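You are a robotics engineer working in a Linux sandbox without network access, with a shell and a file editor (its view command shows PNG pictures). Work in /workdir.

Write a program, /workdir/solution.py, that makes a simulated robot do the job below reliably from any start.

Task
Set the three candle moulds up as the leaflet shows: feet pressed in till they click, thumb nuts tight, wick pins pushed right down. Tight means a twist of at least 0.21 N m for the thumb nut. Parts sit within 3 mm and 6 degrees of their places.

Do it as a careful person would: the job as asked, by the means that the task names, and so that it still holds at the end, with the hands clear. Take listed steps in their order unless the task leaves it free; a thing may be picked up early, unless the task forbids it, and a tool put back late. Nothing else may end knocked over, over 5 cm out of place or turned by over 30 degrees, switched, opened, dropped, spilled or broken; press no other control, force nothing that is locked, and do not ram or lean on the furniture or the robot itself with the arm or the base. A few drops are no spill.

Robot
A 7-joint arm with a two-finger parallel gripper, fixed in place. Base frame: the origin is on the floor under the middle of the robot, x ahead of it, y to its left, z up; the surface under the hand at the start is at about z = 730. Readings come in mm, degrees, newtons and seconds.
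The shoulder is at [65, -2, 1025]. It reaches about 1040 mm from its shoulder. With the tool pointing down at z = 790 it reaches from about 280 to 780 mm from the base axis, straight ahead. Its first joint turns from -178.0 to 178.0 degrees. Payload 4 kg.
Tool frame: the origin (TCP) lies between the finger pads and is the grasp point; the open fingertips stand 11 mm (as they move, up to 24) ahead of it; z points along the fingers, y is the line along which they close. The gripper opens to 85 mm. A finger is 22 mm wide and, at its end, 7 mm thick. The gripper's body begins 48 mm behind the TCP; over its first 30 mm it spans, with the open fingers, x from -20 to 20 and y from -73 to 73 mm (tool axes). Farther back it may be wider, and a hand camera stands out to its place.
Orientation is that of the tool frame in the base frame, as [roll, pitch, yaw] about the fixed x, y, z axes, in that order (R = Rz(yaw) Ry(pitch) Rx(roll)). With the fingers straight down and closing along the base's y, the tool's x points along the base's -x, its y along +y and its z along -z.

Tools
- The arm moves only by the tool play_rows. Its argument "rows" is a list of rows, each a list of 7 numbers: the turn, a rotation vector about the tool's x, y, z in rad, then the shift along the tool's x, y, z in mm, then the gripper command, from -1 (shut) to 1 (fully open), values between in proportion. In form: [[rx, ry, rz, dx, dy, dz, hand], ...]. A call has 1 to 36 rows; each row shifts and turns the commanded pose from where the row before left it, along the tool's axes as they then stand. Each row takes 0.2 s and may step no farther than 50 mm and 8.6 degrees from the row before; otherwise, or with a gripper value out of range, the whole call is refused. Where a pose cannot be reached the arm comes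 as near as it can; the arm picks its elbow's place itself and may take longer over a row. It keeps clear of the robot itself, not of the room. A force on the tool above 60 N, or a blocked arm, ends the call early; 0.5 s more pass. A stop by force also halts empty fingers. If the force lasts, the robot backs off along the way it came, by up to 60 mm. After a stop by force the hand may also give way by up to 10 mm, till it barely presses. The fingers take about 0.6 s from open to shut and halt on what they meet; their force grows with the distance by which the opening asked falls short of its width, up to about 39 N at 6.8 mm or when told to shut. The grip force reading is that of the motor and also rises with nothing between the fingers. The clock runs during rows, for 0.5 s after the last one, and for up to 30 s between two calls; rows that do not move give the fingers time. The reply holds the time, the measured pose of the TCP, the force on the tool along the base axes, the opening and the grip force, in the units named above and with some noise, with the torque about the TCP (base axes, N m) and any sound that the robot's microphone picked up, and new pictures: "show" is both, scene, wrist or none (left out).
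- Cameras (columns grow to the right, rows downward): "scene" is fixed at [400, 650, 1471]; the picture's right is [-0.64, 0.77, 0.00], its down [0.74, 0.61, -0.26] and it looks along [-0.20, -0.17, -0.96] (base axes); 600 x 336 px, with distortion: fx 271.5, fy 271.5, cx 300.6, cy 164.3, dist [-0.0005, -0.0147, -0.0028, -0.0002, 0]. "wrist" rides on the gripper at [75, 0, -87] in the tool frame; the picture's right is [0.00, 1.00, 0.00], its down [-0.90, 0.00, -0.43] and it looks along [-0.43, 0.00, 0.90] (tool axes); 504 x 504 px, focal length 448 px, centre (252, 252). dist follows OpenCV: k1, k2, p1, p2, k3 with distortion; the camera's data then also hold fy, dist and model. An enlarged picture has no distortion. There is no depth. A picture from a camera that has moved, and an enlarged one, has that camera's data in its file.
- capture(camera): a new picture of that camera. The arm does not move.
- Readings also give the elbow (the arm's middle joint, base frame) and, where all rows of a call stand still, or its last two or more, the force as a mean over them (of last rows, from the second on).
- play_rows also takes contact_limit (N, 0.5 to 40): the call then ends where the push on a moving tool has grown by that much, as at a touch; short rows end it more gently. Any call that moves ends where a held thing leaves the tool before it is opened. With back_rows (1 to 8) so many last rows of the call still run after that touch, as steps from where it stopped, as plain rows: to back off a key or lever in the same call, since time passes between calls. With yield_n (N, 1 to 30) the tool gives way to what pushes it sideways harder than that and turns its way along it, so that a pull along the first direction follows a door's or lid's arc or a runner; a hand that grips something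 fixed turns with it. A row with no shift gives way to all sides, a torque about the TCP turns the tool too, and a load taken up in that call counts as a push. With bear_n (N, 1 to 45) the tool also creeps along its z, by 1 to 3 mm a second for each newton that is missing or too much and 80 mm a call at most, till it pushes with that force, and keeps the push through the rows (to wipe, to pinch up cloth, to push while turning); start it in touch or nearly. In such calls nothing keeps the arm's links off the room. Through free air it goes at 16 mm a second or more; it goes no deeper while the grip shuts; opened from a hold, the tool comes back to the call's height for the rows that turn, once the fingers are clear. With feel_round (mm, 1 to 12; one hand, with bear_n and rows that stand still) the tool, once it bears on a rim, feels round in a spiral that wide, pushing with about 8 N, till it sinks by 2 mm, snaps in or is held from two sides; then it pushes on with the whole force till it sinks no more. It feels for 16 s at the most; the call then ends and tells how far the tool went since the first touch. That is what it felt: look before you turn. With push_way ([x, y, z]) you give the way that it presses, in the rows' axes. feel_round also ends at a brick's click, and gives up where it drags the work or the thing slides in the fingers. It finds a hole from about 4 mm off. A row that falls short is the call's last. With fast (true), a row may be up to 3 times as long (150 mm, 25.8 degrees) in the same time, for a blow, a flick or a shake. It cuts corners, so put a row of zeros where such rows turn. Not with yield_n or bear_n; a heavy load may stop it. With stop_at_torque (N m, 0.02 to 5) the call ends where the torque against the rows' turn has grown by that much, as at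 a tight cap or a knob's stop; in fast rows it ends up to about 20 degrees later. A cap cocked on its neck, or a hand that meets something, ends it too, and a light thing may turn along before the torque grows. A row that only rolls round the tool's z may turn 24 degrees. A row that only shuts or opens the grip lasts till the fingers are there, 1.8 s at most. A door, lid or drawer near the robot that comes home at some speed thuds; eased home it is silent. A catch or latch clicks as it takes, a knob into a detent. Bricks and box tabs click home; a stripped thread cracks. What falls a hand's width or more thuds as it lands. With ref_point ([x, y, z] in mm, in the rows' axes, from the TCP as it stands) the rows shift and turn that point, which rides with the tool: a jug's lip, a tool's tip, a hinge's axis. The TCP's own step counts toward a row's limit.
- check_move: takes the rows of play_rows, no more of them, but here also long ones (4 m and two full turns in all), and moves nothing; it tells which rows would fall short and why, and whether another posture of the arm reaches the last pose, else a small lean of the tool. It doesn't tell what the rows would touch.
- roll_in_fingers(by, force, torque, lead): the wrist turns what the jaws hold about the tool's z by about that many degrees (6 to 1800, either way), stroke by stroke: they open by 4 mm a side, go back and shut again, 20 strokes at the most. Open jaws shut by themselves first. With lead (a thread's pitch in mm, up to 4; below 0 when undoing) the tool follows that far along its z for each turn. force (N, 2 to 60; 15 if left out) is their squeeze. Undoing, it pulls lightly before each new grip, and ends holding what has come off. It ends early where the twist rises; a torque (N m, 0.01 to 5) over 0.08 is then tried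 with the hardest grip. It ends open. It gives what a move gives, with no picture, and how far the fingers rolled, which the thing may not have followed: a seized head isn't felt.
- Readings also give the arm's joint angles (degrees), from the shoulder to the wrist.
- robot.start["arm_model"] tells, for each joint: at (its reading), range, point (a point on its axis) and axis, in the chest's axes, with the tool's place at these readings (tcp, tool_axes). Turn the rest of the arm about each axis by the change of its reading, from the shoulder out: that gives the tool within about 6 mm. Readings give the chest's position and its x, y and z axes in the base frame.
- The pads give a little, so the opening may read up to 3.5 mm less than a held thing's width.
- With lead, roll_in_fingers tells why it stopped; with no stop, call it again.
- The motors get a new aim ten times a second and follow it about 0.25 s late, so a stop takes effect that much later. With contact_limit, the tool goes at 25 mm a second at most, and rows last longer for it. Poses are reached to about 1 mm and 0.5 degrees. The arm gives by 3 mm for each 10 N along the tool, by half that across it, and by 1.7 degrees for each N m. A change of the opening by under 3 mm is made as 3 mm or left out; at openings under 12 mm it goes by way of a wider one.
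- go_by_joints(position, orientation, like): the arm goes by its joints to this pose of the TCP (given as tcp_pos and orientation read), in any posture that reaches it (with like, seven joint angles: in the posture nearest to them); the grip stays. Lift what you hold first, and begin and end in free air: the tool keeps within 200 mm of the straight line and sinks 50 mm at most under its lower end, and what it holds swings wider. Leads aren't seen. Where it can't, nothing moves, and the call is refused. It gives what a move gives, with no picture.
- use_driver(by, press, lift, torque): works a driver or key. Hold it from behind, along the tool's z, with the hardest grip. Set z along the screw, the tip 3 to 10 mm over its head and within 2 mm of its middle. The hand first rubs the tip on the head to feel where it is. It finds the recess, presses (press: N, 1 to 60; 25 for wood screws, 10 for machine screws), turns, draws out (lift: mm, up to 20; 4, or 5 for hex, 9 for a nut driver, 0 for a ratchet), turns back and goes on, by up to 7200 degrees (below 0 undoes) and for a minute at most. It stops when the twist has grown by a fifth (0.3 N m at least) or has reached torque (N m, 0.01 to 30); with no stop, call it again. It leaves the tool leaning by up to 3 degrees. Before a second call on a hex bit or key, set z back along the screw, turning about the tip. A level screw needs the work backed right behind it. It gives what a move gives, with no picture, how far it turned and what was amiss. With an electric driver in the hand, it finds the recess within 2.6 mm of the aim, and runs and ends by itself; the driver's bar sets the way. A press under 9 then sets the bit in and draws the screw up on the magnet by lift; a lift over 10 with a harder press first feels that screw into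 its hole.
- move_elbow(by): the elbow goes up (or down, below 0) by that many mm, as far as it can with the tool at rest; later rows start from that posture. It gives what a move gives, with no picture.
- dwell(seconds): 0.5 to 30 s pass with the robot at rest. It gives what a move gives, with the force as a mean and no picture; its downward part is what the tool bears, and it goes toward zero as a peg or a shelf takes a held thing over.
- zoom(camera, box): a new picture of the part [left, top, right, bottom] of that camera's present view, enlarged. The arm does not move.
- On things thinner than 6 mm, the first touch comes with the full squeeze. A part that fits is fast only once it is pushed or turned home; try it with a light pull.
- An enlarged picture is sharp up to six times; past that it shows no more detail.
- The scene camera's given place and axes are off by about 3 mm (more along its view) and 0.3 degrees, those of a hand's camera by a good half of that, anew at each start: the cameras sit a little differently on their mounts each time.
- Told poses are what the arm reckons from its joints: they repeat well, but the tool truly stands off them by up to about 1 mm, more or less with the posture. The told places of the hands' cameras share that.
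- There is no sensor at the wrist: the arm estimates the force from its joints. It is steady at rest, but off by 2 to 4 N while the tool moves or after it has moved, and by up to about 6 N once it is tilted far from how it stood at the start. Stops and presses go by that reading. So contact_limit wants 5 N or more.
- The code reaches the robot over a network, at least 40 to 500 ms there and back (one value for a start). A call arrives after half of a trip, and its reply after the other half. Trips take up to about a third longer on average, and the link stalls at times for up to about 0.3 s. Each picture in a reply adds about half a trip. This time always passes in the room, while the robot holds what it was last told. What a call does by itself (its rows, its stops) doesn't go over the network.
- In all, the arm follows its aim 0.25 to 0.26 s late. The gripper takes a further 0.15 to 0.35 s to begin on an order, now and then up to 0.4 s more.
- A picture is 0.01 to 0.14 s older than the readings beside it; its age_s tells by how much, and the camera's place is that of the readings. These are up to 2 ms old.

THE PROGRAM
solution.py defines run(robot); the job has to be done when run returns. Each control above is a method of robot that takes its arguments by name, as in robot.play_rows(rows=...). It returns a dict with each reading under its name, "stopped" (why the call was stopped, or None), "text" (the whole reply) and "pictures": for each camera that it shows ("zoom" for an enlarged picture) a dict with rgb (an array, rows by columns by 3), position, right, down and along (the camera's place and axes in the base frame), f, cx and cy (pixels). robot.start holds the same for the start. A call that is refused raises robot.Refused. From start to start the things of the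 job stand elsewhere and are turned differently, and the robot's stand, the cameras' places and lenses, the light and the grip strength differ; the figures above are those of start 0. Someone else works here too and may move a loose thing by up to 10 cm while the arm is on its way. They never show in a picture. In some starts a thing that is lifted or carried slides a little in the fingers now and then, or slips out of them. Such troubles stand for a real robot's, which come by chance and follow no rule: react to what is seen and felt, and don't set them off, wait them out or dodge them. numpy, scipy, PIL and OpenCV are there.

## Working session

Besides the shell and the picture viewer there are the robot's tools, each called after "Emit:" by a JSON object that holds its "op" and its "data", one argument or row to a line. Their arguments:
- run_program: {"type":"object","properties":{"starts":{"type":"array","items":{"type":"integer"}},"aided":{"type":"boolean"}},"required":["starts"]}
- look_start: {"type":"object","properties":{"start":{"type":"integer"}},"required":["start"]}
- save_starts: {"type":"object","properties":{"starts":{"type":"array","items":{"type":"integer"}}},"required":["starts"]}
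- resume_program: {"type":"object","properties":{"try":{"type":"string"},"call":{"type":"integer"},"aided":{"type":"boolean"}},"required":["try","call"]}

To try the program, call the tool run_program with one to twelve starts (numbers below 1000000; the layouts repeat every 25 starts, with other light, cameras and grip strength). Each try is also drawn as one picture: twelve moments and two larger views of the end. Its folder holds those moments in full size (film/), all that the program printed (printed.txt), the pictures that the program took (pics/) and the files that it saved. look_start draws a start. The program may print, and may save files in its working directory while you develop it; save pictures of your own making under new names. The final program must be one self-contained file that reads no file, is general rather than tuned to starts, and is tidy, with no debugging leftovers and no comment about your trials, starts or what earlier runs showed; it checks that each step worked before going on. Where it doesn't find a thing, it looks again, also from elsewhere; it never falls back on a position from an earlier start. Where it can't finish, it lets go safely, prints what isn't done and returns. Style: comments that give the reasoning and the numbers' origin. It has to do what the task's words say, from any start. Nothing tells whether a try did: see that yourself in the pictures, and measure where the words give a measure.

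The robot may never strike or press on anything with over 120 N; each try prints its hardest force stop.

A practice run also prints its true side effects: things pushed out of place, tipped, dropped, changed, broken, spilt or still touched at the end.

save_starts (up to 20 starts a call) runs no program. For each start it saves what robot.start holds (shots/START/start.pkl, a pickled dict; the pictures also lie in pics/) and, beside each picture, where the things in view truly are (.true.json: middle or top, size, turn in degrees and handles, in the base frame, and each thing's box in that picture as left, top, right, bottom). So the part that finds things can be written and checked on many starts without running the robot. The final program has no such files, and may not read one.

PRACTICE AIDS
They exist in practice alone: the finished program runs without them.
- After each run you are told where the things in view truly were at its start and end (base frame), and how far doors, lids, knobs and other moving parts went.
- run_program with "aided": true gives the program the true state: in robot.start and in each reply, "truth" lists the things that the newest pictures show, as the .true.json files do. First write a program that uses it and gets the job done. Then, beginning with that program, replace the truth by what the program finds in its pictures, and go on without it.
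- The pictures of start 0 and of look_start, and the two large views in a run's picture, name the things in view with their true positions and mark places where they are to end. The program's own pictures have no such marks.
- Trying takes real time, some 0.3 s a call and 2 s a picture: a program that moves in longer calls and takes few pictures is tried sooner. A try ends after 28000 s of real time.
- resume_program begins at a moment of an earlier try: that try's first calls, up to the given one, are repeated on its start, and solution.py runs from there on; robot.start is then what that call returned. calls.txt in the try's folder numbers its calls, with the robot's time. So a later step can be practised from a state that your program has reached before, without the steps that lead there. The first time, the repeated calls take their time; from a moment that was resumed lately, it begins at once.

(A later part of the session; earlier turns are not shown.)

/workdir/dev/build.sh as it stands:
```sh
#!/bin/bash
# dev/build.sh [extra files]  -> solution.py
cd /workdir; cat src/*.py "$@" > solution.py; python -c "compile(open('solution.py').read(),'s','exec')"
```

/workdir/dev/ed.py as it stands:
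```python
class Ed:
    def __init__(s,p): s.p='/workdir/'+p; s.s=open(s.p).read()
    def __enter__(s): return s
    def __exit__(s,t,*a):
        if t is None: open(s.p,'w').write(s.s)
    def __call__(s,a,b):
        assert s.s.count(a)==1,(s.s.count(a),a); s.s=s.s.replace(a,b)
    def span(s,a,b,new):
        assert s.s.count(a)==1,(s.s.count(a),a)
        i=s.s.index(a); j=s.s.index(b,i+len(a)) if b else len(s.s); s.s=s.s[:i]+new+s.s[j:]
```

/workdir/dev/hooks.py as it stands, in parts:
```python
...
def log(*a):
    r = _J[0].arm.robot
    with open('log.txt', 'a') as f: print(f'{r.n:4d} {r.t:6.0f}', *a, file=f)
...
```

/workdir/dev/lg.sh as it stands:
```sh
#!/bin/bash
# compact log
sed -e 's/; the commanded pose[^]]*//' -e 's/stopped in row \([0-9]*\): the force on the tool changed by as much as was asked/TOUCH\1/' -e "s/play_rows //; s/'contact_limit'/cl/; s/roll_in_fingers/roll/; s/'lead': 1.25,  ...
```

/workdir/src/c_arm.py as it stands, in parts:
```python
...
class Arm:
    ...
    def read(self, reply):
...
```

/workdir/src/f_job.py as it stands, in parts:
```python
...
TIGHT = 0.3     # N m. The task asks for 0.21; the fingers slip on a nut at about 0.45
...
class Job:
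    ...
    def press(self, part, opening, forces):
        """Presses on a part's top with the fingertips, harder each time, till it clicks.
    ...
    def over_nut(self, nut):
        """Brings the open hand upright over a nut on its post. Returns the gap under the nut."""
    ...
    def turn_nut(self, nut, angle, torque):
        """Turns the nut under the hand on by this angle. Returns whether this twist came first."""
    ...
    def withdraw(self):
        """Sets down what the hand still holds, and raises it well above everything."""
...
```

Emit:
{"op": "run_program", "data": {
  "starts": [270,261,252,265,251,263,272,257,268,259,274,255]
}}

```text
start 270: the program ran to its end; ended at 1277 s after 571 calls; force stops 0; side effects: none; picture: runs/057_start270/film.png
truly, at the start (base frame, mm): square mould tube middle [534.0, 328.0, 779.0], turned -69.0 degrees; round mould tube middle [687.0, 340.0, 754.0], turned 89.0 degrees; six-sided mould tube middle [652.0, 664.0, 754.0], turned 131.0 degrees; wick bridge middle [330.0, 398.0, 746.0], turned 0.0 degrees; square mould foot middle [122.0, 510.0, 753.0], turned 156.0 degrees; round mould foot middle [198.0, 326.0, 753.0], turned -99.0 degrees; six-sided mould foot middle [106.0, 587.0, 753.0], turned -180.0 degrees; thumb nut middle [286.0, 331.0, 747.0], turned -64.0 degrees; thumb nut middle [476.0, 309.0, 747.0], turned -93.0 degrees; candle mould board middle [330.0, 470.0, 754.0], turned 0.0 degrees; mould base plate middle [330.0, 500.0, 809.0], turned 0.0 degrees
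truly, at the end (base frame, mm): square mould tube middle [255.0, 500.0, 808.0], turned -90.0 degrees; wick pin middle [406.0, 501.0, 822.0], turned 5.0 degrees; round mould tube middle [330.0, 499.0, 808.0], turned -22.0 degrees; wick pin middle [255.0, 501.0, 822.0], turned -7.0 degrees; six-sided mould tube middle [406.0, 500.0, 808.0], turned -120.0 degrees; wick pin middle [331.0, 500.0, 822.0], turned 43.0 degrees; wick bridge middle [330.0, 500.0, 855.0], turned 0.0 degrees; square mould foot middle [255.0, 500.0, 765.0], turned -180.0 degrees; round mould foot middle [330.0, 500.0, 765.0], turned -143.0 degrees; six-sided mould foot middle [405.0, 500.0, 765.0], turned 120.0 degrees; thumb nut middle [454.0, 500.0, 870.0], turned -126.0 degrees; thumb nut middle [206.0, 500.0, 870.0], turned -128.0 degrees; mould base plate middle [330.0, 500.0, 809.0], turned 0.0 degrees; candle mould board middle [330.0, 470.0, 754.0], turned 0.0 degrees; candle mould leaflet middle [277.0, 813.0, 863.0], turned 9.0 degrees; candle tin lid middle [590.0, 730.0, 737.0], turned 0.0 degrees
The moulds are set up.

start 261: the program ran to its end; ended at 1145 s after 568 calls; force stops 0; side effects: none; picture: runs/057_start261/film.png
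truly, at the start (base frame, mm): square mould tube middle [531.0, 86.0, 779.0], turned -61.0 degrees; wick pin middle [554.0, 430.0, 799.0], turned -90.0 degrees; round mould tube middle [276.0, 209.0, 779.0], turned -161.0 degrees; wick pin middle [554.0, 371.0, 799.0], turned -90.0 degrees; six-sided mould tube middle [267.0, 112.0, 779.0], turned -145.0 degrees; wick pin middle [554.0, 309.0, 799.0], turned -90.0 degrees; wick bridge middle [354.0, 201.0, 746.0], turned 85.0 degrees; square mould foot middle [437.0, 634.0, 753.0], turned 31.0 degrees; round mould foot middle [554.0, 606.0, 753.0], turned -91.0 degrees; six-sided mould foot middle [253.0, 626.0, 753.0], turned 134.0 degrees; thumb nut middle [259.0, 462.0, 747.0], turned 2.0 degrees; thumb nut middle [242.0, 305.0, 742.0], turned 4.0 degrees; leaf cloth middle [584.0, -62.0, 751.0], its own corners [[485.0, -50.0, 740.0], [573.0, -29.0, 731.0], [739.0, 1.0, 740.0], [584.0, -172.0, 732.0]], 28% lying open; candle tin lid middle [680.0, 110.0, 737.0], turned -90.0 degrees; mould base plate middle [450.0, 370.0, 809.0], turned -90.0 degrees; candle mould board middle [420.0, 370.0, 754.0], turned -90.0 degrees
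truly, at the end (base frame, mm): square mould tube middle [450.0, 445.0, 808.0], turned 90.0 degrees; wick pin middle [450.0, 370.0, 822.0], turned -82.0 degrees; round mould tube middle [450.0, 370.0, 808.0], turned -118.0 degrees; wick pin middle [449.0, 446.0, 822.0], turned -90.0 degrees; six-sided mould tube middle [450.0, 295.0, 808.0], turned -90.0 degrees; wick pin middle [450.0, 295.0, 822.0], turned -68.0 degrees; wick bridge middle [450.0, 371.0, 855.0], turned 90.0 degrees; square mould foot middle [450.0, 445.0, 765.0], turned 90.0 degrees; round mould foot middle [450.0, 370.0, 765.0], turned -48.0 degrees; six-sided mould foot middle [450.0, 295.0, 765.0], turned -89.0 degrees; thumb nut middle [450.0, 494.0, 870.0], turned 41.0 degrees; thumb nut middle [450.0, 246.0, 870.0], turned 63.0 degrees; mould base plate middle [450.0, 370.0, 809.0], turned -90.0 degrees; candle mould board middle [420.0, 370.0, 754.0], turned -90.0 degrees; candle mould leaflet middle [738.0, 419.0, 863.0], turned -87.0 degrees; candle tin lid middle [680.0, 110.0, 737.0], turned -90.0 degrees
The moulds are set up.

start 252: the program ran to its end; ended at 1227 s after 593 calls; force stops 0; side effects: none; picture: runs/057_start252/film.png
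truly, at the start (base frame, mm): square mould tube middle [340.0, 17.0, 751.0], turned -162.0 degrees; wick pin middle [554.0, 430.0, 799.0], turned -90.0 degrees; round mould tube middle [419.0, 169.0, 779.0], turned 166.0 degrees; wick pin middle [554.0, 371.0, 799.0], turned -90.0 degrees; six-sided mould tube middle [257.0, 309.0, 779.0], turned -74.0 degrees; wick pin middle [554.0, 309.0, 799.0], turned -90.0 degrees; wick bridge middle [348.0, 370.0, 746.0], turned -90.0 degrees; square mould foot middle [442.0, 557.0, 753.0], turned -54.0 degrees; round mould foot middle [443.0, 652.0, 753.0], turned -156.0 degrees; six-sided mould foot middle [360.0, 643.0, 753.0], turned -107.0 degrees; thumb nut middle [242.0, 466.0, 742.0], turned -110.0 degrees; thumb nut middle [259.0, 216.0, 747.0], turned -90.0 degrees; mould base plate middle [450.0, 370.0, 809.0], turned -90.0 degrees; candle mould board middle [420.0, 370.0, 754.0], turned -90.0 degrees
truly, at the end (base frame, mm): square mould tube middle [450.0, 445.0, 808.0], turned -90.0 degrees; wick pin middle [449.0, 370.0, 822.0], turned -166.0 degrees; round mould tube middle [450.0, 370.0, 808.0], turned -128.0 degrees; wick pin middle [450.0, 445.0, 822.0], turned -89.0 degrees; six-sided mould tube middle [450.0, 294.0, 808.0], turned -30.0 degrees; wick pin middle [450.0, 295.0, 822.0], turned 74.0 degrees; wick bridge middle [450.0, 369.0, 855.0], turned -90.0 degrees; square mould foot middle [451.0, 445.0, 765.0], turned -90.0 degrees; round mould foot middle [450.0, 370.0, 765.0], turned -113.0 degrees; six-sided mould foot middle [450.0, 295.0, 765.0], turned 29.0 degrees; thumb nut middle [451.0, 494.0, 870.0], turned -155.0 degrees; thumb nut middle [450.0, 246.0, 870.0], turned -78.0 degrees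; mould base plate middle [450.0, 370.0, 809.0], turned -90.0 degrees; candle mould board middle [420.0, 370.0, 754.0], turned -90.0 degrees; candle mould leaflet middle [768.0, 379.0, 863.0], turned -85.0 degrees; candle tin lid middle [680.0, 110.0, 737.0], turned -90.0 degrees
The moulds are set up.

start 265: the program ran to its end; ended at 1316 s after 581 calls; force stops 0; side effects: none; picture: runs/057_start265/film.png
truly, at the start (base frame, mm): square mould tube middle [372.0, 194.0, 779.0], turned 81.0 degrees; wick pin middle [654.0, 380.0, 799.0], turned -90.0 degrees; round mould tube middle [446.0, 83.0, 779.0], turned -30.0 degrees; wick pin middle [654.0, 321.0, 799.0], turned -90.0 degrees; six-sided mould tube middle [557.0, 99.0, 779.0], turned -75.0 degrees; wick pin middle [654.0, 259.0, 799.0], turned -90.0 degrees; wick bridge middle [448.0, 320.0, 746.0], turned -90.0 degrees; square mould foot middle [491.0, 512.0, 753.0], turned 147.0 degrees; round mould foot middle [630.0, 545.0, 753.0], turned -90.0 degrees; six-sided mould foot middle [441.0, 599.0, 753.0], turned 121.0 degrees; thumb nut middle [384.0, 463.0, 747.0], turned -64.0 degrees; thumb nut middle [355.0, 269.0, 747.0], turned -146.0 degrees; leaf cloth middle [684.0, -112.0, 751.0], its own corners [[585.0, -101.0, 740.0], [673.0, -79.0, 731.0], [839.0, -49.0, 740.0], [684.0, -222.0, 732.0]], 28% lying open
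truly, at the end (base frame, mm): square mould tube middle [550.0, 395.0, 808.0], turned 90.0 degrees; wick pin middle [550.0, 320.0, 822.0], turned -114.0 degrees; round mould tube middle [550.0, 319.0, 808.0], turned 62.0 degrees; wick pin middle [550.0, 395.0, 822.0], turned -68.0 degrees; six-sided mould tube middle [550.0, 245.0, 808.0], turned -30.0 degrees; wick pin middle [550.0, 245.0, 822.0], turned 20.0 degrees; wick bridge middle [550.0, 319.0, 855.0], turned -90.0 degrees; square mould foot middle [550.0, 395.0, 765.0], turned 180.0 degrees; round mould foot middle [550.0, 320.0, 765.0], turned -31.0 degrees; six-sided mould foot middle [550.0, 245.0, 765.0], turned -90.0 degrees; thumb nut middle [550.0, 196.0, 870.0], turned -48.0 degrees; thumb nut middle [550.0, 444.0, 870.0], turned -98.0 degrees; mould base plate middle [550.0, 320.0, 809.0], turned -90.0 degrees; candle mould board middle [520.0, 320.0, 754.0], turned -90.0 degrees; candle mould leaflet middle [814.0, 369.0, 863.0], turned -89.0 degrees; candle tin lid middle [780.0, 60.0, 737.0], turned -90.0 degrees
The moulds are set up.

start 251: the program ran to its end; ended at 1454 s after 599 calls; force stops 0; side effects: none; picture: runs/057_start251/film.png
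truly, at the start (base frame, mm): square mould tube middle [590.0, 100.0, 779.0], turned -48.0 degrees; wick pin middle [604.0, 430.0, 799.0], turned -90.0 degrees; round mould tube middle [458.0, 176.0, 779.0], turned 16.0 degrees; wick pin middle [604.0, 371.0, 799.0], turned -90.0 degrees; six-sided mould tube middle [407.0, 17.0, 754.0], turned 6.0 degrees; wick pin middle [604.0, 309.0, 799.0], turned -90.0 degrees; wick bridge middle [398.0, 370.0, 746.0], turned -90.0 degrees; square mould foot middle [501.0, 624.0, 753.0], turned -161.0 degrees; round mould foot middle [390.0, 648.0, 753.0], turned -101.0 degrees; six-sided mould foot middle [325.0, 376.0, 753.0], turned 168.0 degrees; thumb nut middle [354.0, 516.0, 747.0], turned 25.0 degrees; thumb nut middle [335.0, 300.0, 747.0], turned -90.0 degrees; mould base plate middle [500.0, 370.0, 809.0], turned -90.0 degrees; candle mould board middle [470.0, 370.0, 754.0], turned -90.0 degrees
truly, at the end (base frame, mm): square mould tube middle [500.0, 445.0, 808.0], turned 0.0 degrees; wick pin middle [501.0, 295.0, 822.0], turned -135.0 degrees; round mould tube middle [500.0, 370.0, 808.0], turned 90.0 degrees; wick pin middle [501.0, 445.0, 822.0], turned -88.0 degrees; six-sided mould tube middle [500.0, 295.0, 808.0], turned -30.0 degrees; wick pin middle [501.0, 369.0, 822.0], turned -68.0 degrees; wick bridge middle [500.0, 370.0, 855.0], turned -90.0 degrees; square mould foot middle [500.0, 445.0, 765.0], turned 180.0 degrees; round mould foot middle [500.0, 370.0, 765.0], turned -46.0 degrees; six-sided mould foot middle [500.0, 295.0, 765.0], turned -150.0 degrees; thumb nut middle [500.0, 494.0, 870.0], turned 52.0 degrees; thumb nut middle [500.0, 246.0, 870.0], turned -64.0 degrees; mould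 base plate middle [500.0, 370.0, 809.0], turned -90.0 degrees; candle mould board middle [470.0, 370.0, 754.0], turned -90.0 degrees; candle mould leaflet middle [810.0, 389.0, 863.0], turned -86.0 degrees; candle tin lid middle [730.0, 110.0, 737.0], turned -90.0 degrees
Trouble: the fingers didn't get the square foot.
Trouble: the square foot slipped out.
The moulds are set up.

start 263: the program ran to its end; ended at 1233 s after 586 calls; force stops 0; side effects: none; picture: runs/057_start263/film.png
truly, at the start (base frame, mm): square mould tube middle [367.0, 218.0, 779.0], turned 148.0 degrees; wick pin middle [604.0, 480.0, 799.0], turned -90.0 degrees; round mould tube middle [378.0, 134.0, 779.0], turned 45.0 degrees; wick pin middle [604.0, 421.0, 799.0], turned -90.0 degrees; six-sided mould tube middle [510.0, 228.0, 779.0], turned -70.0 degrees; wick pin middle [604.0, 359.0, 799.0], turned -90.0 degrees; wick bridge middle [398.0, 420.0, 746.0], turned -90.0 degrees; square mould foot middle [337.0, 551.0, 753.0], turned 3.0 degrees; round mould foot middle [497.0, 700.0, 753.0], turned -137.0 degrees; six-sided mould foot middle [411.0, 722.0, 750.0], turned -105.0 degrees; thumb nut middle [335.0, 490.0, 747.0], turned -90.0 degrees; thumb nut middle [305.0, 319.0, 747.0], turned 25.0 degrees; mould base plate middle [500.0, 420.0, 809.0], turned -90.0 degrees; candle mould board middle [470.0, 420.0, 754.0], turned -90.0 degrees; candle tin lid middle [730.0, 160.0, 737.0], turned -90.0 degrees; candle mould leaflet middle [779.0, 453.0, 863.0], turned -94.0 degrees
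truly, at the end (base frame, mm): square mould tube middle [501.0, 495.0, 808.0], turned 180.0 degrees; wick pin middle [501.0, 495.0, 822.0], turned -48.0 degrees; round mould tube middle [501.0, 421.0, 808.0], turned 128.0 degrees; wick pin middle [501.0, 419.0, 822.0], turned 112.0 degrees; six-sided mould tube middle [500.0, 345.0, 808.0], turned 90.0 degrees; wick pin middle [501.0, 345.0, 822.0], turned 50.0 degrees; wick bridge middle [501.0, 420.0, 855.0], turned -90.0 degrees; square mould foot middle [500.0, 495.0, 765.0], turned 1.0 degrees; round mould foot middle [500.0, 420.0, 765.0], turned -22.0 degrees; six-sided mould foot middle [500.0, 345.0, 765.0], turned 90.0 degrees; thumb nut middle [501.0, 544.0, 870.0], turned 174.0 degrees; thumb nut middle [500.0, 296.0, 870.0], turned 58.0 degrees; mould base plate middle [500.0, 420.0, 809.0], turned -90.0 degrees; candle mould board middle [470.0, 420.0, 754.0], turned -90.0 degrees; candle mould leaflet middle [779.0, 453.0, 863.0], turned -94.0 degrees; candle tin lid middle [730.0, 160.0, 737.0], turned -90.0 degrees
The moulds are set up.

start 272: the program ran to its end; ended at 1256 s after 573 calls; force stops 0; side effects: none; picture: runs/057_start272/film.png
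truly, at the start (base frame, mm): square mould tube middle [634.0, -187.0, 779.0], turned -144.0 degrees; wick pin middle [704.0, 130.0, 799.0], turned -90.0 degrees; round mould tube middle [612.0, -117.0, 779.0], turned -81.0 degrees; wick pin middle [704.0, 71.0, 799.0], turned -90.0 degrees; six-sided mould tube middle [395.0, -231.0, 774.0], turned -164.0 degrees; wick pin middle [704.0, 9.0, 799.0], turned -90.0 degrees; wick bridge middle [507.0, 24.0, 746.0], turned -80.0 degrees; square mould foot middle [410.0, 67.0, 753.0], turned -138.0 degrees; round mould foot middle [591.0, 368.0, 751.0], turned -88.0 degrees; six-sided mould foot middle [392.0, 334.0, 751.0], turned -42.0 degrees; thumb nut middle [390.0, 220.0, 741.0], turned 177.0 degrees; thumb nut middle [437.0, -35.0, 747.0], turned -45.0 degrees; mould base plate middle [600.0, 70.0, 809.0], turned -90.0 degrees; candle mould board middle [570.0, 70.0, 754.0], turned -90.0 degrees; leaf cloth middle [734.0, -362.0, 751.0], its own corners [[635.0, -350.0, 740.0], [723.0, -329.0, 731.0], [889.0, -299.0, 740.0], [734.0, -472.0, 732.0]], 28% lying open
truly, at the end (base frame, mm): square mould tube middle [600.0, 145.0, 808.0], turned 0.0 degrees; wick pin middle [601.0, 145.0, 822.0], turned -94.0 degrees; round mould tube middle [601.0, 69.0, 808.0], turned -58.0 degrees; wick pin middle [600.0, 71.0, 822.0], turned -46.0 degrees; six-sided mould tube middle [601.0, -5.0, 808.0], turned -90.0 degrees; wick pin middle [600.0, -5.0, 822.0], turned -91.0 degrees; wick bridge middle [600.0, 70.0, 855.0], turned 90.0 degrees; square mould foot middle [601.0, 145.0, 765.0], turned -90.0 degrees; round mould foot middle [600.0, 70.0, 765.0], turned -70.0 degrees; six-sided mould foot middle [600.0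, -5.0, 765.0], turned 30.0 degrees; thumb nut middle [600.0, -54.0, 870.0], turned -149.0 degrees; thumb nut middle [601.0, 194.0, 870.0], turned -77.0 degrees; mould base plate middle [600.0, 70.0, 809.0], turned -90.0 degrees; candle mould board middle [570.0, 70.0, 754.0], turned -90.0 degrees; candle mould leaflet middle [895.0, 135.0, 863.0], turned -83.0 degrees; candle tin lid middle [830.0, -190.0, 737.0], turned -90.0 degrees
The moulds are set up.

start 257: the program ran to its end; ended at 1447 s after 593 calls; force stops 0; side effects: none; picture: runs/057_start257/film.png
truly, at the start (base frame, mm): square mould tube middle [615.0, 161.0, 779.0], turned -41.0 degrees; wick pin middle [604.0, 430.0, 799.0], turned -90.0 degrees; round mould tube middle [538.0, 143.0, 779.0], turned 94.0 degrees; wick pin middle [604.0, 371.0, 799.0], turned -90.0 degrees; six-sided mould tube middle [474.0, 97.0, 779.0], turned 87.0 degrees; wick pin middle [604.0, 309.0, 799.0], turned -90.0 degrees; wick bridge middle [398.0, 370.0, 746.0], turned -90.0 degrees; square mould foot middle [594.0, 612.0, 753.0], turned 46.0 degrees; round mould foot middle [471.0, 671.0, 751.0], turned -156.0 degrees; six-sided mould foot middle [383.0, 601.0, 753.0], turned -149.0 degrees; thumb nut middle [335.0, 440.0, 747.0], turned -90.0 degrees; thumb nut middle [313.0, 280.0, 747.0], turned -73.0 degrees
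truly, at the end (base frame, mm): square mould tube middle [501.0, 445.0, 808.0], turned 90.0 degrees; wick pin middle [501.0, 369.0, 822.0], turned 136.0 degrees; round mould tube middle [500.0, 369.0, 808.0], turned 163.0 degrees; wick pin middle [501.0, 445.0, 822.0], turned -89.0 degrees; six-sided mould tube middle [500.0, 294.0, 808.0], turned 150.0 degrees; wick pin middle [501.0, 294.0, 822.0], turned -68.0 degrees; wick bridge middle [501.0, 369.0, 855.0], turned -90.0 degrees; square mould foot middle [501.0, 445.0, 765.0], turned 90.0 degrees; round mould foot middle [501.0, 370.0, 765.0], turned -80.0 degrees; six-sided mould foot middle [500.0, 295.0, 765.0], turned 150.0 degrees; thumb nut middle [501.0, 494.0, 870.0], turned -36.0 degrees; thumb nut middle [500.0, 246.0, 870.0], turned -75.0 degrees; mould base plate middle [501.0, 370.0, 809.0], turned -90.0 degrees; candle mould board middle [470.0, 370.0, 754.0], turned -90.0 degrees; candle mould leaflet middle [805.0, 389.0, 863.0], turned -95.0 degrees; candle tin lid middle [730.0, 110.0, 737.0], turned -90.0 degrees
Trouble: the square tube slipped out.
The moulds are set up.

start 268: the program ran to its end; ended at 1331 s after 592 calls; force stops 0; side effects: none; picture: runs/057_start268/film.png
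truly, at the start (base frame, mm): square mould tube middle [608.0, 229.0, 779.0], turned 3.0 degrees; wick pin middle [604.0, 480.0, 799.0], turned -90.0 degrees; round mould tube middle [391.0, 297.0, 779.0], turned -172.0 degrees; wick pin middle [604.0, 421.0, 799.0], turned -90.0 degrees; six-sided mould tube middle [330.0, 111.0, 775.0], turned -147.0 degrees; wick pin middle [604.0, 359.0, 799.0], turned -90.0 degrees; wick bridge middle [290.0, 346.0, 742.0], turned -90.0 degrees; square mould foot middle [345.0, 723.0, 751.0], turned -33.0 degrees; round mould foot middle [329.0, 546.0, 753.0], turned 89.0 degrees; six-sided mould foot middle [400.0, 436.0, 753.0], turned -83.0 degrees; thumb nut middle [394.0, 508.0, 747.0], turned 140.0 degrees; thumb nut middle [335.0, 350.0, 747.0], turned -90.0 degrees; mould base plate middle [500.0, 420.0, 809.0], turned -90.0 degrees; candle mould board middle [470.0, 420.0, 754.0], turned -90.0 degrees
truly, at the end (base frame, mm): square mould tube middle [500.0, 495.0, 808.0], turned 90.0 degrees; wick pin middle [500.0, 420.0, 822.0], turned -1.0 degrees; round mould tube middle [499.0, 420.0, 808.0], turned -117.0 degrees; wick pin middle [501.0, 495.0, 822.0], turned -113.0 degrees; six-sided mould tube middle [500.0, 345.0, 808.0], turned -150.0 degrees; wick pin middle [500.0, 345.0, 822.0], turned 21.0 degrees; wick bridge middle [500.0, 420.0, 855.0], turned -90.0 degrees; square mould foot middle [500.0, 495.0, 765.0], turned 89.0 degrees; round mould foot middle [500.0, 420.0, 765.0], turned 147.0 degrees; six-sided mould foot middle [500.0, 345.0, 765.0], turned -30.0 degrees; thumb nut middle [500.0, 296.0, 870.0], turned 24.0 degrees; thumb nut middle [500.0, 544.0, 870.0], turned -6.0 degrees; mould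 base plate middle [500.0, 420.0, 809.0], turned -90.0 degrees; candle mould board middle [470.0, 420.0, 754.0], turned -90.0 degrees; candle mould leaflet middle [767.0, 467.0, 863.0], turned -86.0 degrees; candle tin lid middle [730.0, 160.0, 737.0], turned -90.0 degrees
The moulds are set up.

start 259: the program ran to its end; ended at 1492 s after 612 calls; force stops 0; side effects: none; picture: runs/057_start259/film.png
truly, at the start (base frame, mm): square mould tube middle [568.0, 227.0, 779.0], turned -36.0 degrees; wick pin middle [554.0, 430.0, 799.0], turned -90.0 degrees; round mould tube middle [305.0, 35.0, 753.0], turned 0.0 degrees; wick pin middle [554.0, 371.0, 799.0], turned -90.0 degrees; six-sided mould tube middle [437.0, 182.0, 779.0], turned 18.0 degrees; wick pin middle [554.0, 309.0, 799.0], turned -90.0 degrees; wick bridge middle [348.0, 370.0, 746.0], turned -90.0 degrees; square mould foot middle [442.0, 559.0, 753.0], turned -114.0 degrees; round mould foot middle [447.0, 642.0, 753.0], turned -8.0 degrees; six-sided mould foot middle [274.0, 419.0, 753.0], turned 99.0 degrees; thumb nut middle [253.0, 523.0, 747.0], turned 4.0 degrees; thumb nut middle [279.0, 324.0, 747.0], turned 11.0 degrees; leaf cloth middle [584.0, -62.0, 751.0], its own corners [[485.0, -50.0, 740.0], [573.0, -29.0, 731.0], [739.0, 1.0, 740.0], [584.0, -172.0, 732.0]], 28% lying open; candle tin lid middle [680.0, 110.0, 737.0], turned -90.0 degrees; gift candle tin middle [770.0, 110.0, 752.0], turned -90.0 degrees; mould base plate middle [450.0, 370.0, 809.0], turned -90.0 degrees
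truly, at the end (base frame, mm): square mould tube middle [451.0, 445.0, 808.0], turned 89.0 degrees; wick pin middle [451.0, 370.0, 822.0], turned -90.0 degrees; round mould tube middle [451.0, 370.0, 808.0], turned 117.0 degrees; wick pin middle [451.0, 446.0, 822.0], turned -90.0 degrees; six-sided mould tube middle [450.0, 295.0, 808.0], turned 150.0 degrees; wick pin middle [451.0, 296.0, 822.0], turned 20.0 degrees; wick bridge middle [451.0, 370.0, 855.0], turned -90.0 degrees; square mould foot middle [451.0, 445.0, 765.0], turned -90.0 degrees; round mould foot middle [450.0, 370.0, 765.0], turned 14.0 degrees; six-sided mould foot middle [450.0, 295.0, 765.0], turned 30.0 degrees; thumb nut middle [450.0, 246.0, 870.0], turned 1.0 degrees; thumb nut middle [451.0, 494.0, 870.0], turned 55.0 degrees; mould base plate middle [450.0, 370.0, 809.0], turned -90.0 degrees; candle mould board middle [420.0, 370.0, 754.0], turned -90.0 degrees; candle mould leaflet middle [733.0, 375.0, 863.0], turned -91.0 degrees; candle tin lid middle [680.0, 110.0, 737.0], turned -90.0 degrees
The moulds are set up.

start 274: the program ran to its end; ended at 1365 s after 577 calls; force stops 0; side effects: none; picture: runs/057_start274/film.png
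truly, at the start (base frame, mm): square mould tube middle [544.0, 105.0, 779.0], turned 126.0 degrees; wick pin middle [604.0, 380.0, 799.0], turned -90.0 degrees; round mould tube middle [345.0, 137.0, 779.0], turned 54.0 degrees; wick pin middle [604.0, 321.0, 799.0], turned -90.0 degrees; six-sided mould tube middle [490.0, -17.0, 754.0], turned -157.0 degrees; wick pin middle [604.0, 259.0, 799.0], turned -90.0 degrees; wick bridge middle [398.0, 320.0, 746.0], turned -90.0 degrees; square mould foot middle [476.0, 506.0, 753.0], turned 52.0 degrees; round mould foot middle [630.0, 561.0, 753.0], turned 173.0 degrees; six-sided mould foot middle [347.0, 598.0, 753.0], turned -97.0 degrees; thumb nut middle [347.0, 498.0, 747.0], turned -15.0 degrees; thumb nut middle [335.0, 250.0, 747.0], turned -90.0 degrees
truly, at the end (base frame, mm): square mould tube middle [501.0, 395.0, 808.0], turned -90.0 degrees; wick pin middle [501.0, 320.0, 822.0], turned 39.0 degrees; round mould tube middle [500.0, 319.0, 808.0], turned 143.0 degrees; wick pin middle [500.0, 395.0, 822.0], turned -68.0 degrees; six-sided mould tube middle [500.0, 244.0, 808.0], turned -90.0 degrees; wick pin middle [501.0, 244.0, 822.0], turned -90.0 degrees; wick bridge middle [500.0, 320.0, 855.0], turned -90.0 degrees; square mould foot middle [500.0, 395.0, 765.0], turned -179.0 degrees; round mould foot middle [500.0, 320.0, 765.0], turned -98.0 degrees; six-sided mould foot middle [500.0, 245.0, 765.0], turned -150.0 degrees; thumb nut middle [500.0, 196.0, 870.0], turned 26.0 degrees; thumb nut middle [500.0, 444.0, 870.0], turned -36.0 degrees; mould base plate middle [500.0, 320.0, 809.0], turned -90.0 degrees; candle mould board middle [470.0, 320.0, 754.0], turned -90.0 degrees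; candle mould leaflet middle [804.0, 342.0, 863.0], turned -83.0 degrees; candle tin lid middle [730.0, 60.0, 737.0], turned -90.0 degrees
The moulds are set up.

start 255: the program ran to its end; ended at 1446 s after 630 calls; force stops 0; side effects: none; picture: runs/057_start255/film.png
truly, at the start (base frame, mm): square mould tube middle [655.0, 120.0, 751.0], turned 109.0 degrees; wick pin middle [554.0, 380.0, 799.0], turned -90.0 degrees; round mould tube middle [267.0, 118.0, 779.0], turned -173.0 degrees; wick pin middle [554.0, 321.0, 799.0], turned -90.0 degrees; six-sided mould tube middle [294.0, 354.0, 779.0], turned -79.0 degrees; wick pin middle [554.0, 259.0, 799.0], turned -90.0 degrees; wick bridge middle [348.0, 320.0, 746.0], turned -90.0 degrees; square mould foot middle [433.0, 622.0, 750.0], turned -77.0 degrees; round mould foot middle [483.0, 521.0, 753.0], turned -159.0 degrees; six-sided mould foot middle [324.0, 518.0, 753.0], turned -147.0 degrees; thumb nut middle [295.0, 432.0, 747.0], turned -76.0 degrees; thumb nut middle [299.0, 277.0, 747.0], turned 9.0 degrees; leaf cloth middle [584.0, -112.0, 751.0], its own corners [[485.0, -100.0, 740.0], [573.0, -79.0, 731.0], [739.0, -49.0, 740.0], [584.0, -222.0, 732.0]], 28% lying open; candle tin lid middle [680.0, 60.0, 737.0], turned -90.0 degrees
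truly, at the end (base frame, mm): square mould tube middle [450.0, 396.0, 808.0], turned 90.0 degrees; wick pin middle [450.0, 246.0, 822.0], turned 70.0 degrees; round mould tube middle [450.0, 320.0, 808.0], turned -89.0 degrees; wick pin middle [451.0, 396.0, 822.0], turned -88.0 degrees; six-sided mould tube middle [450.0, 245.0, 808.0], turned -30.0 degrees; wick pin middle [451.0, 320.0, 822.0], turned -67.0 degrees; wick bridge middle [451.0, 320.0, 855.0], turned -90.0 degrees; square mould foot middle [451.0, 395.0, 765.0], turned 0.0 degrees; round mould foot middle [450.0, 320.0, 765.0], turned 155.0 degrees; six-sided mould foot middle [450.0, 245.0, 765.0], turned -90.0 degrees; thumb nut middle [450.0, 196.0, 870.0], turned -38.0 degrees; thumb nut middle [451.0, 444.0, 870.0], turned -7.0 degrees; mould base plate middle [450.0, 320.0, 809.0], turned -90.0 degrees; candle mould board middle [420.0, 320.0, 754.0], turned -90.0 degrees; candle mould leaflet middle [729.0, 392.0, 863.0], turned -89.0 degrees; candle tin lid middle [680.0, 60.0, 737.0], turned -90.0 degrees
Trouble: the six-sided foot slipped out.
The moulds are set up.
```

```bash
cd /workdir && cat dev/sl.py | head -30; python dev/sl.py 057 | cut -c1-220 | head -120
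```

```text
import sys,re,glob
for d in sorted(sum([glob.glob(f'runs/{a}_start*') for a in sys.argv[1:]],[])):
    out=[];name='';n=0
    for l in open(d+'/log.txt'):
        if '==' in l: name=re.search(r'== ([a-z -]+)',l)[1].strip()
        if 'grasp' in l: g=re.search(r'\((.*?)\)',l)[1].replace('.0','').replace(' ','')
        if ' took' in l: n+=1
        m=re.search(r'slid \[(.*?)\] ([\d.]+)',l)
        if m:
            v=list(map(float,m[1].split()))
            if max(map(abs,v))>1.4 or float(m[2])>3: out.append(f'#{n} {name}({g}) {v} {m[2]}')
        if 'left the tool' in l: out.append(f'#{n} {name}({g}) DROP')
    print(d[5:],n,'; '.join(out))
057_start251 15 #2 square foot(0,0,0,0,0) DROP; #3 square foot(0,0,1,0,0) [-0.8, 0.1, 5.7] 1.6; #9 six-sided tube(0,0,0,0,0) [0.6, 0.1, 7.5] 0.4; #13 wick pin(0,0,0,0,0) [0.1, 0.1, 2.9] 0.2
057_start252 13 
057_start255 15 #4 six-sided foot(0,-15,1,0,0) DROP; #7 square tube(0,0,0,0,0) [-0.1, -0.0, 5.7] 0.1
057_start257 14 #5 square tube(0,0,0,0,0) DROP; #6 square tube(0,0,1,0,0) [-0.1, 0.2, 3.8] 0.4
057_start259 13 #1 square foot(0,0,0,0,0) [0.8, 0.7, 4.0] 1.2; #4 square tube(0,0,0,0,0) [0.2, 0.8, 5.5] 0.2; #5 round tube(0,45,0,0,0) [-1.4, 0.8, 1.2] 5.9
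057_start261 14 
057_start263 15 #8 round tube(0,0,0,0,0) [-1.0, 0.2, 1.5] 0.2
057_start265 13 #2 square foot(0,-15,1,0,0) [-0.6, -0.2, 6.8] 1.2
057_start268 14 #12 wick pin(0,7.5,0,0,0) [-0.1, -0.0, -0.2] 4.9
057_start270 14 #3 six-sided foot(0,0,0,0,0) [-0.0, 0.1, 6.1] 0.7
057_start272 13 #9 thumb nut(0,-30,0,-6,0) [0.6, 0.1, -1.6] 4.3; #10 thumb nut(0,0,0,0,0) [0.2, 0.2, -2.0] 0.9
057_start274 14 
```

```bash
cd /workdir && cat > dev/chk.py <<'E'
"""per try: snaps, nut stops, pin touches, press heights, lowest merits"""
import sys,re,glob
for d in sorted(sum([glob.glob(f'runs/{a}_start*') for a in sys.argv[1:]],[])):
    L=open(d+'/log.txt').read().split('\n'); name=''; miss=[]; press=[]; gates=[]; held=[]; ins=[]
    for l in L:
        if '==' in l: name=re.search(r'== ([a-z -]+)',l)[1].strip()
        if "'contact_limit': 14" in l: miss.append(name.split()[-1][:3])
        if ' pressed ' in l: press.append(round(float(l.split()[-1]),1))
        if m:=re.search(r'gate [a-z -]+ ([-\d.]+)',l): gates.append(float(m[1]))
        if m:=re.search(r'held \[ *([\d.]+)',l): held.append(float(m[1]))
        if m:=re.search(r'inspect \S+ ([\d.]+)',l): ins.append(float(m[1]))
    T=' '.join(L)
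    tight=[(int(a),int(b)) for a,b in re.findall(r'turned (\d+) total (\d+) 0.3 True',T)]
    print(d[5:],'snap',T.count('snap'),'crack',T.count('crack'),'tight',tight,'2nd push',miss,'press',press,'min gate/held/insp',min(gates),min(held),min(ins))
E
python dev/chk.py 057; grep -h "roll_in" runs/057_start270/log.txt | tail -3 | cut -c1-420; grep -h "0.3, 'lead" runs/057_start*/log.txt | grep -o "twist[^']*" | sed 's/[0-9.]\+/N/g' | sort | uniq -c
```

```text
057_start251 snap 3 crack 0 tight [(7, 2194), (8, 2208), (7, 2195), (8, 2209)] 2nd push [] press [-0.1, 0.2, -0.1, -1.1, -1.0, -1.1] min gate/held/insp 0.67 0.61 0.74
057_start252 snap 3 crack 0 tight [(7, 2193), (8, 2223), (7, 2194), (8, 2224)] 2nd push ['bri', 'bri'] press [-0.5, -0.4, -0.6, -1.1, -1.5, -1.6] min gate/held/insp 0.63 0.61 0.74
057_start255 snap 3 crack 0 tight [(7, 2193), (8, 2223), (7, 2194), (8, 2224)] 2nd push ['bri'] press [-0.5, 0.2, -0.4, -1.1, -0.7, -0.8] min gate/held/insp -0.32 0.63 0.71
057_start257 snap 3 crack 0 tight [(7, 2193), (8, 2223), (7, 2194), (8, 2225)] 2nd push [] press [0.4, -0.2, 0.3, -0.4, -0.9, -0.8] min gate/held/insp 0.7 0.64 0.7
057_start259 snap 3 crack 0 tight [(7, 2193), (8, 2228), (7, 2195), (8, 2289)] 2nd push [] press [-0.4, -0.7, 0.1, 0.0, -1.2, -0.7] min gate/held/insp 0.21 0.57 0.67
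057_start261 snap 3 crack 0 tight [(8, 2179), (7, 2223), (8, 2180), (7, 2224)] 2nd push ['bri'] press [-0.2, 0.2, 0.3, -1.6, -0.7, -0.5] min gate/held/insp 0.65 0.66 0.72
057_start263 snap 3 crack 0 tight [(7, 2193), (8, 2209), (7, 2194), (8, 2210)] 2nd push [] press [0.6, 0.4, 0.3, -0.0, -0.7, -0.6] min gate/held/insp 0.56 0.66 0.71
057_start265 snap 3 crack 0 tight [(7, 2193), (8, 2223), (7, 2194), (8, 2234)] 2nd push [] press [-0.1, 0.5, -0.0, -1.2, -0.9, -0.8] min gate/held/insp 0.03 0.79 0.66
057_start268 snap 3 crack 0 tight [(7, 2193), (8, 2202), (7, 2194), (8, 2203)] 2nd push ['pin'] press [-0.4, -0.0, -0.1, -1.0, -0.5, -1.0] min gate/held/insp -0.23 0.58 0.64
057_start270 snap 3 crack 0 tight [(7, 2192), (8, 2194), (7, 2194), (8, 2195)] 2nd push [] press [-1.3, -0.4, -0.9, -1.1, -1.1, -1.1] min gate/held/insp 0.68 0.52 0.84
057_start272 snap 3 crack 0 tight [(8, 2193), (7, 2223), (8, 2194), (7, 2225)] 2nd push ['bri'] press [0.1, 0.3, 0.4, -0.9, -0.1, -0.3] min gate/held/insp 0.68 0.58 0.71
057_start274 snap 3 crack 0 tight [(7, 2193), (8, 2223), (7, 2194), (8, 2224)] 2nd push [] press [-0.5, 0.5, 0.2, 0.1, -1.1, -0.7] min gate/held/insp 0.68 0.64 0.72
 446   1061      * roll_in_fingers {'by': 30.0, 'torque': 0.3, 'lead': 1.25} [454.5, 499.2, 892.0] F [0.3, -0.2, 0.2] w 44.4 ['fingers rolled: 2.0', 'strokes: 2', 'stopped: the twist at the wrist rose to the torque asked for']
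 456   1083      * roll_in_fingers {'by': 30.0, 'torque': 0.3, 'lead': 1.25} [206.9, 499.9, 893.1] F [0.6, -0.9, 0.3] w 44.4 ['fingers rolled: 2.0', 'strokes: 2', 'stopped: the twist at the wrist rose to the torque asked for']
 466   1107      * roll_in_fingers {'by': 30.0, 'torque': 0.3, 'lead': 1.25} [454.7, 499.4, 892.1] F [0.6, -0.7, 1.3] w 44.4 ['fingers rolled: 1.0', 'strokes: 2', 'stopped: the twist at the wrist rose to the torque asked for']
     48 twist at the wrist rose to the torque asked for
```

View /workdir/runs/057_start251/film.png

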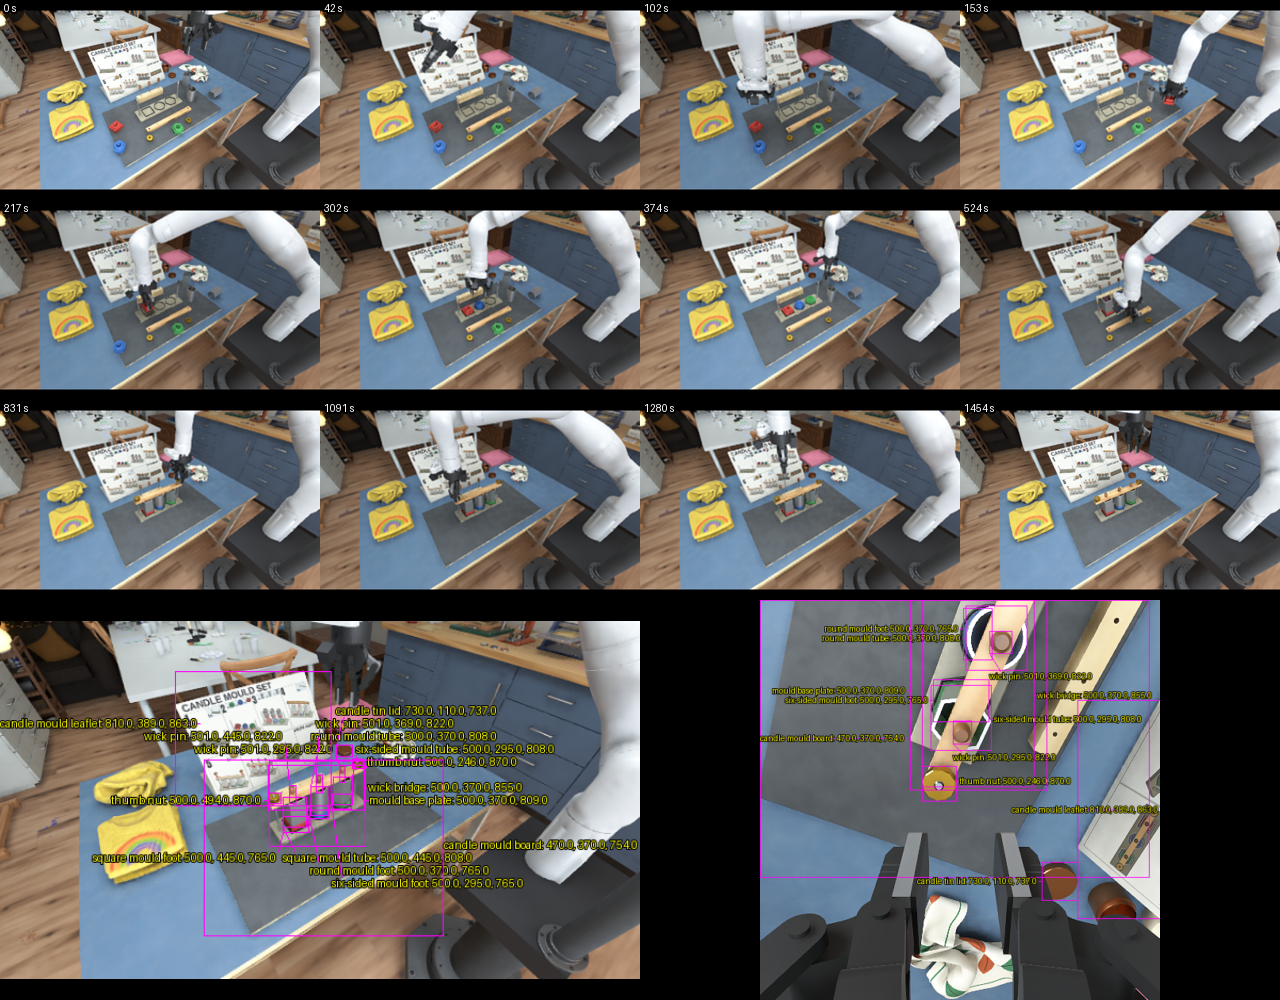

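```bash
cd /workdir && dev/lg.sh 057_start259 230 | grep -E "roll|turned" | tail -22 | cut -c1-215; echo; dev/lg.sh 057_start251 200 | sed -n '/== square foot/,/== round foot/p' | cut -c1-200; for s in 251 252 255 257 259 261 263 265 268 270 272 274; do echo -n "$s: "; grep "turned" runs/057_start$s/log.txt | grep " 0.3 " | awk '{printf "%s%s ", $4, substr($8,1,1)}'; echo; done
```

```text
 407 1077 * roll {by: 30.0, torque: 0.3, lead: 1.25} [450.8, 493.7, 892.3] F [-0.5, -0.4, 0.6] w 44.4 [fingers rolled: 30.0, strokes: 1]
 409 1080 turned 7 total 2162 0.3 False
 417 1095 * roll {by: 30.0, torque: 0.3, lead: 1.25} [449.7, 246.1, 892.0] F [-0.6, 0.6, -0.1] w 44.4 [fingers rolled: 30.0, strokes: 1]
 419 1097 turned 8 total 2162 0.3 False
 427 1114 * roll {by: 30.0, torque: 0.3, lead: 1.25} [450.0, 494.5, 892.0] F [-0.6, -0.1, 0.9] w 44.4 [fingers rolled: 30.0, strokes: 1]
 429 1116 turned 7 total 2192 0.3 False
 437 1133 * roll {by: 30.0, torque: 0.3, lead: 1.25} [449.8, 246.1, 891.8] F [0.5, -1.2, -0.1] w 44.4 [fingers rolled: 30.0, strokes: 1]
 439 1135 turned 8 total 2192 0.3 False
 447 1157 * roll {by: 30.0, torque: 0.3, lead: 1.25} [450.4, 493.3, 891.3] F [-0.1, -0.1, -0.3] w 44.4 [fingers rolled: 1.0, strokes: 2, stopped: the twist at the wrist rose to the torque asked for]
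 449 1160 turned 7 total 2193 0.3 True
 457 1183 * roll {by: 30.0, torque: 0.3, lead: 1.25} [449.8, 246.1, 892.1] F [-1.2, -0.5, 1.5] w 44.4 [fingers rolled: 30.0, strokes: 2]
 459 1185 turned 8 total 2222 0.3 False
 467 1207 * roll {by: 30.0, torque: 0.3, lead: 1.25} [450.0, 245.8, 892.3] F [-0.4, 0.9, -0.5] w 44.4 [fingers rolled: 6.0, strokes: 2, stopped: the twist at the wrist rose to the torque asked for]
 469 1210 turned 8 total 2228 0.3 True
 477 1232 * roll {by: 30.0, torque: 0.3, lead: 1.25} [450.5, 493.6, 892.3] F [0.2, 1.6, 0.5] w 44.4 [fingers rolled: 2.0, strokes: 2, stopped: the twist at the wrist rose to the torque asked for]
 479 1234 turned 7 total 2195 0.3 True
 487 1250 * roll {by: 30.0, torque: 0.3, lead: 1.25} [450.5, 245.8, 891.9] F [0.2, 1.8, -0.6] w 44.7 [fingers rolled: 30.0, strokes: 1]
 489 1252 turned 8 total 2258 0.3 False
 497 1275 * roll {by: 30.0, torque: 0.3, lead: 1.25} [450.1, 245.9, 891.8] F [-0.3, 0.9, 0.7] w 44.4 [fingers rolled: 30.0, strokes: 2]
 499 1277 turned 8 total 2288 0.3 False
 507 1299 * roll {by: 30.0, torque: 0.3, lead: 1.25} [449.9, 245.8, 891.7] F [-1.3, 1.5, 0.9] w 44.4 [fingers rolled: 1.0, strokes: 2, stopped: the twist at the wrist rose to the torque asked for]
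 509 1301 turned 8 total 2289 0.3 True

 29 63 == square foot [501.4 624.2 739. ] y19.0 t0.0 real 169s
 29 63 grasp (0.0, -15.0, 1.0, 0.0, 0.0) direct lean 15
 33 105 gate square foot 0.86 moved [ 0.6 0. -0. ] tilt 0.0 v1
 38 113 !! TROUBLE Trouble(the fingers didnt get the square foot) take:1698 < install:1855 < finish:1992 < attend_to:1977
 44 127 find square foot 2 [(0.86, [440, 600, 753], 0)] 1s [v2, v3]
 44 127 grasp (0.0, 7.5, 0.0, 0.0, 0.0) staged lean 8
 47 135 gate square foot 0.87 moved [ 0.2 -0.2 0. ] tilt 0.0 v4
 53 145 took 49.2
 55 153 held [ 0.93 263. ] slid [-0. 0.1 0.3] 0.3 [v5]
 58 159 * {cl: 5} [349.3, 151.0, 764.6] F [-1.1, 1.3, -0.1] w 48.9 [TOUCH5]
 60 162 grasp (0.0, 0.0, 0.0, 0.0, 0.0) direct lean 0
 63 168 gate square foot 0.9 moved [-0.5 0.1 0. ] tilt 0.0 v6
 69 178 took 48.9
 70 181 * {} [418.1, 282.3, 830.1] F [-1.3, -0.8, 0.0] w 38.1 [stopped in row 7: the held thing left the tool]
 70 181 !! TROUBLE Trouble(the square foot slipped out) check:1464 < travel:1477 < hover:1713 < put_in:1778 < install:1861 < finish:1992 < attend_to:1977
 77 193 find square foot 2 [(0.74, [386, 217, 761], 24)] 0s [v7, v8]
 77 193 grasp (0.0, 0.0, 1.0, 0.0, 0.0) direct lean 24
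 80 201 gate square foot 0.87 moved [ 0.2 -0.6 0.4] tilt 24.3 v9
 86 211 took 48.9
 88 217 held [ 0.61 297. ] slid [-0.8 0.1 5.7] 1.6 [v10]
 92 221 held [ 0.66 297. ] slid [ 0. 0. -0.1] 0.0 [v11]
 96 226 glide miss [-0.2 -0.49 2.15] 0.35
 100 231 inspect 1.55 0.94 [-0.3 0.4 1.6] y-89.9 t0.1 v12
 106 242 * {cl: 15} [500.4, 444.5, 804.0] F [-0.8, -0.8, 1.9] w 24.0 [TOUCH10]
 107 245 * {cl: 25} [500.6, 444.9, 802.8] F [-0.1, 0.3, 1.7] w 26.7 [heard: snap, TOUCH10]
 109 248 pressed -0.08
 110 248 inspect 0.7 0.93 [-0.3 -0. 0.7] y-89.9 t0.1 v13
 110 248 == round foot [390.4 648.3 739. ] y12.5 t0.0 real 265s
251: 7F 8F 7F 8F 7F 8F 7T 8T 7T 8T 
252: 7F 8F 7F 8F 7F 8F 7T 8F 8T 7T 8T 
255: 7F 8F 7F 8F 7F 8F 7T 8F 8T 7T 8T 
257: 7F 8F 7F 8F 7F 8F 7T 8F 8T 7T 8T 
259: 7F 8F 7F 8F 7F 8F 7T 8F 8T 7T 8F 8F 8T 
261: 7F 8F 7F 8F 7F 8T 7F 7T 8T 7T 
263: 7F 8F 7F 8F 7F 8F 7T 8T 7T 8T 
265: 7F 8F 7F 8F 7F 8F 7T 8F 8T 7T 8T 
268: 7F 8F 7F 8F 7F 8F 7T 8T 7T 8T 
270: 7F 8F 7F 8F 7F 8F 7T 8T 7T 8T 
272: 7F 8F 7F 8F 7F 8F 7F 8T 7T 8T 7T 
274: 7F 8F 7F 8F 7F 8F 7T 8F 8T 7T 8T 
```

```bash
cd /workdir && cat > tmp/e1.py <<'E'
import sys;sys.path.insert(0,'/workdir/dev')
from ed import Ed
with Ed('src/f_job.py') as r:
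    r("""        for _ in range(30):
            nut = min(nuts, key=lambda nut: (nut.firm, -nut.gap))
            if nut.firm == 2:
                return
            self.over_nut(nut)
            nut.firm += self.turn_nut(nut, 30, TIGHT)
""","""        for _ in range(36):
            nut, other = sorted(nuts, key=lambda nut: (nut.firm, -nut.gap))
            if nut.firm == 2:
                return
            self.over_nut(nut)
            if self.turn_nut(nut, 30, TIGHT):
                nut.firm += 1
            else:   # the bridge may have settled, so the other nut has to be tried again as well
                nut.firm, other.firm = 0, min(other.firm, 1)
""")
    r("""    except (Trouble, robot.Refused) as trouble:
        print(f"Trouble: {trouble}.")
    with suppress(robot.Refused):
        job.withdraw()
""","""    except Exception as trouble:    # whatever it was, the hand has to end up empty and clear
        print(f"Trouble: {trouble}.")
    with suppress(Trouble, robot.Refused):
        job.withdraw()
""")
E
python tmp/e1.py; dev/build.sh; awk 'length>100{print FILENAME":"FNR": "length}' src/*.py | tr '\n' ' '; python -m pyflakes solution.py 2>&1 | head; python - <<'E'
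import ast,re,collections
s=open('/workdir/solution.py').read(); t=ast.parse(s)
words=collections.Counter(re.findall(r'[A-Za-z_]\w*',re.sub(r'#.*','',s)))
names=set()
for n in ast.walk(t):
    if isinstance(n,(ast.FunctionDef,ast.ClassDef)): names.add(n.name)
    if isinstance(n,ast.Name) and isinstance(n.ctx,ast.Store): names.add(n.id)
    if isinstance(n,ast.Attribute) and isinstance(n.ctx,ast.Store): names.add(n.attr)
    if isinstance(n,ast.alias): names.add(n.asname or n.name)
    if isinstance(n,ast.arg): names.add(n.arg)
print([n for n in names if words[n]<2])
print([(n.name,n.end_lineno-n.lineno) for n in ast.walk(t) if isinstance(n,ast.FunctionDef) and n.end_lineno-n.lineno>35])
print([n.name for n in ast.walk(t) if isinstance(n,ast.FunctionDef) and not ast.get_docstring(n) and n.end_lineno-n.lineno>5])
E
wc solution.py; ls runs/057_start259 | grep -v -E "^v|state" | tr '\n' ' '
```

```text
src/b_vision.py:45: 101 src/b_vision.py:57: 101 src/b_vision.py:124: 101 src/c_arm.py:112: 102 src/c_arm.py:117: 102 src/c_arm.py:131: 101 src/c_arm.py:201: 102 src/c_arm.py:243: 102 src/d_scene.py:11: 101 src/d_scene.py:46: 101 src/d_scene.py:92: 103 src/d_scene.py:346: 103 src/e_search.py:55: 101 src/e_search.py:85: 102 src/e_search.py:107: 101 src/e_search.py:222: 101 src/e_search.py:320: 102 src/f_job.py:84: 101 src/f_job.py:87: 101 src/f_job.py:130: 101 src/f_job.py:195: 101 src/f_job.py:206: 103 src/f_job.py:267: 102 src/f_job.py:298: 103 src/f_job.py:367: 101 src/f_job.py:380: 103 src/f_job.py:453: 102 src/f_job.py:568: 103 
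python3.13: No module named pyflakes
[]
[('measure', 60), ('find_part', 41), ('take_stock', 37), ('take', 40)]
['plate_shape', 'run', '__init__', '__init__', '__init__', 'read', '__init__', 'merit', 'try_out', 'finish', 'hands', 'others']
 2040 13006 99901 solution.py
arm.txt calls.txt film film.png log.txt pics printed.txt solution.py 
```

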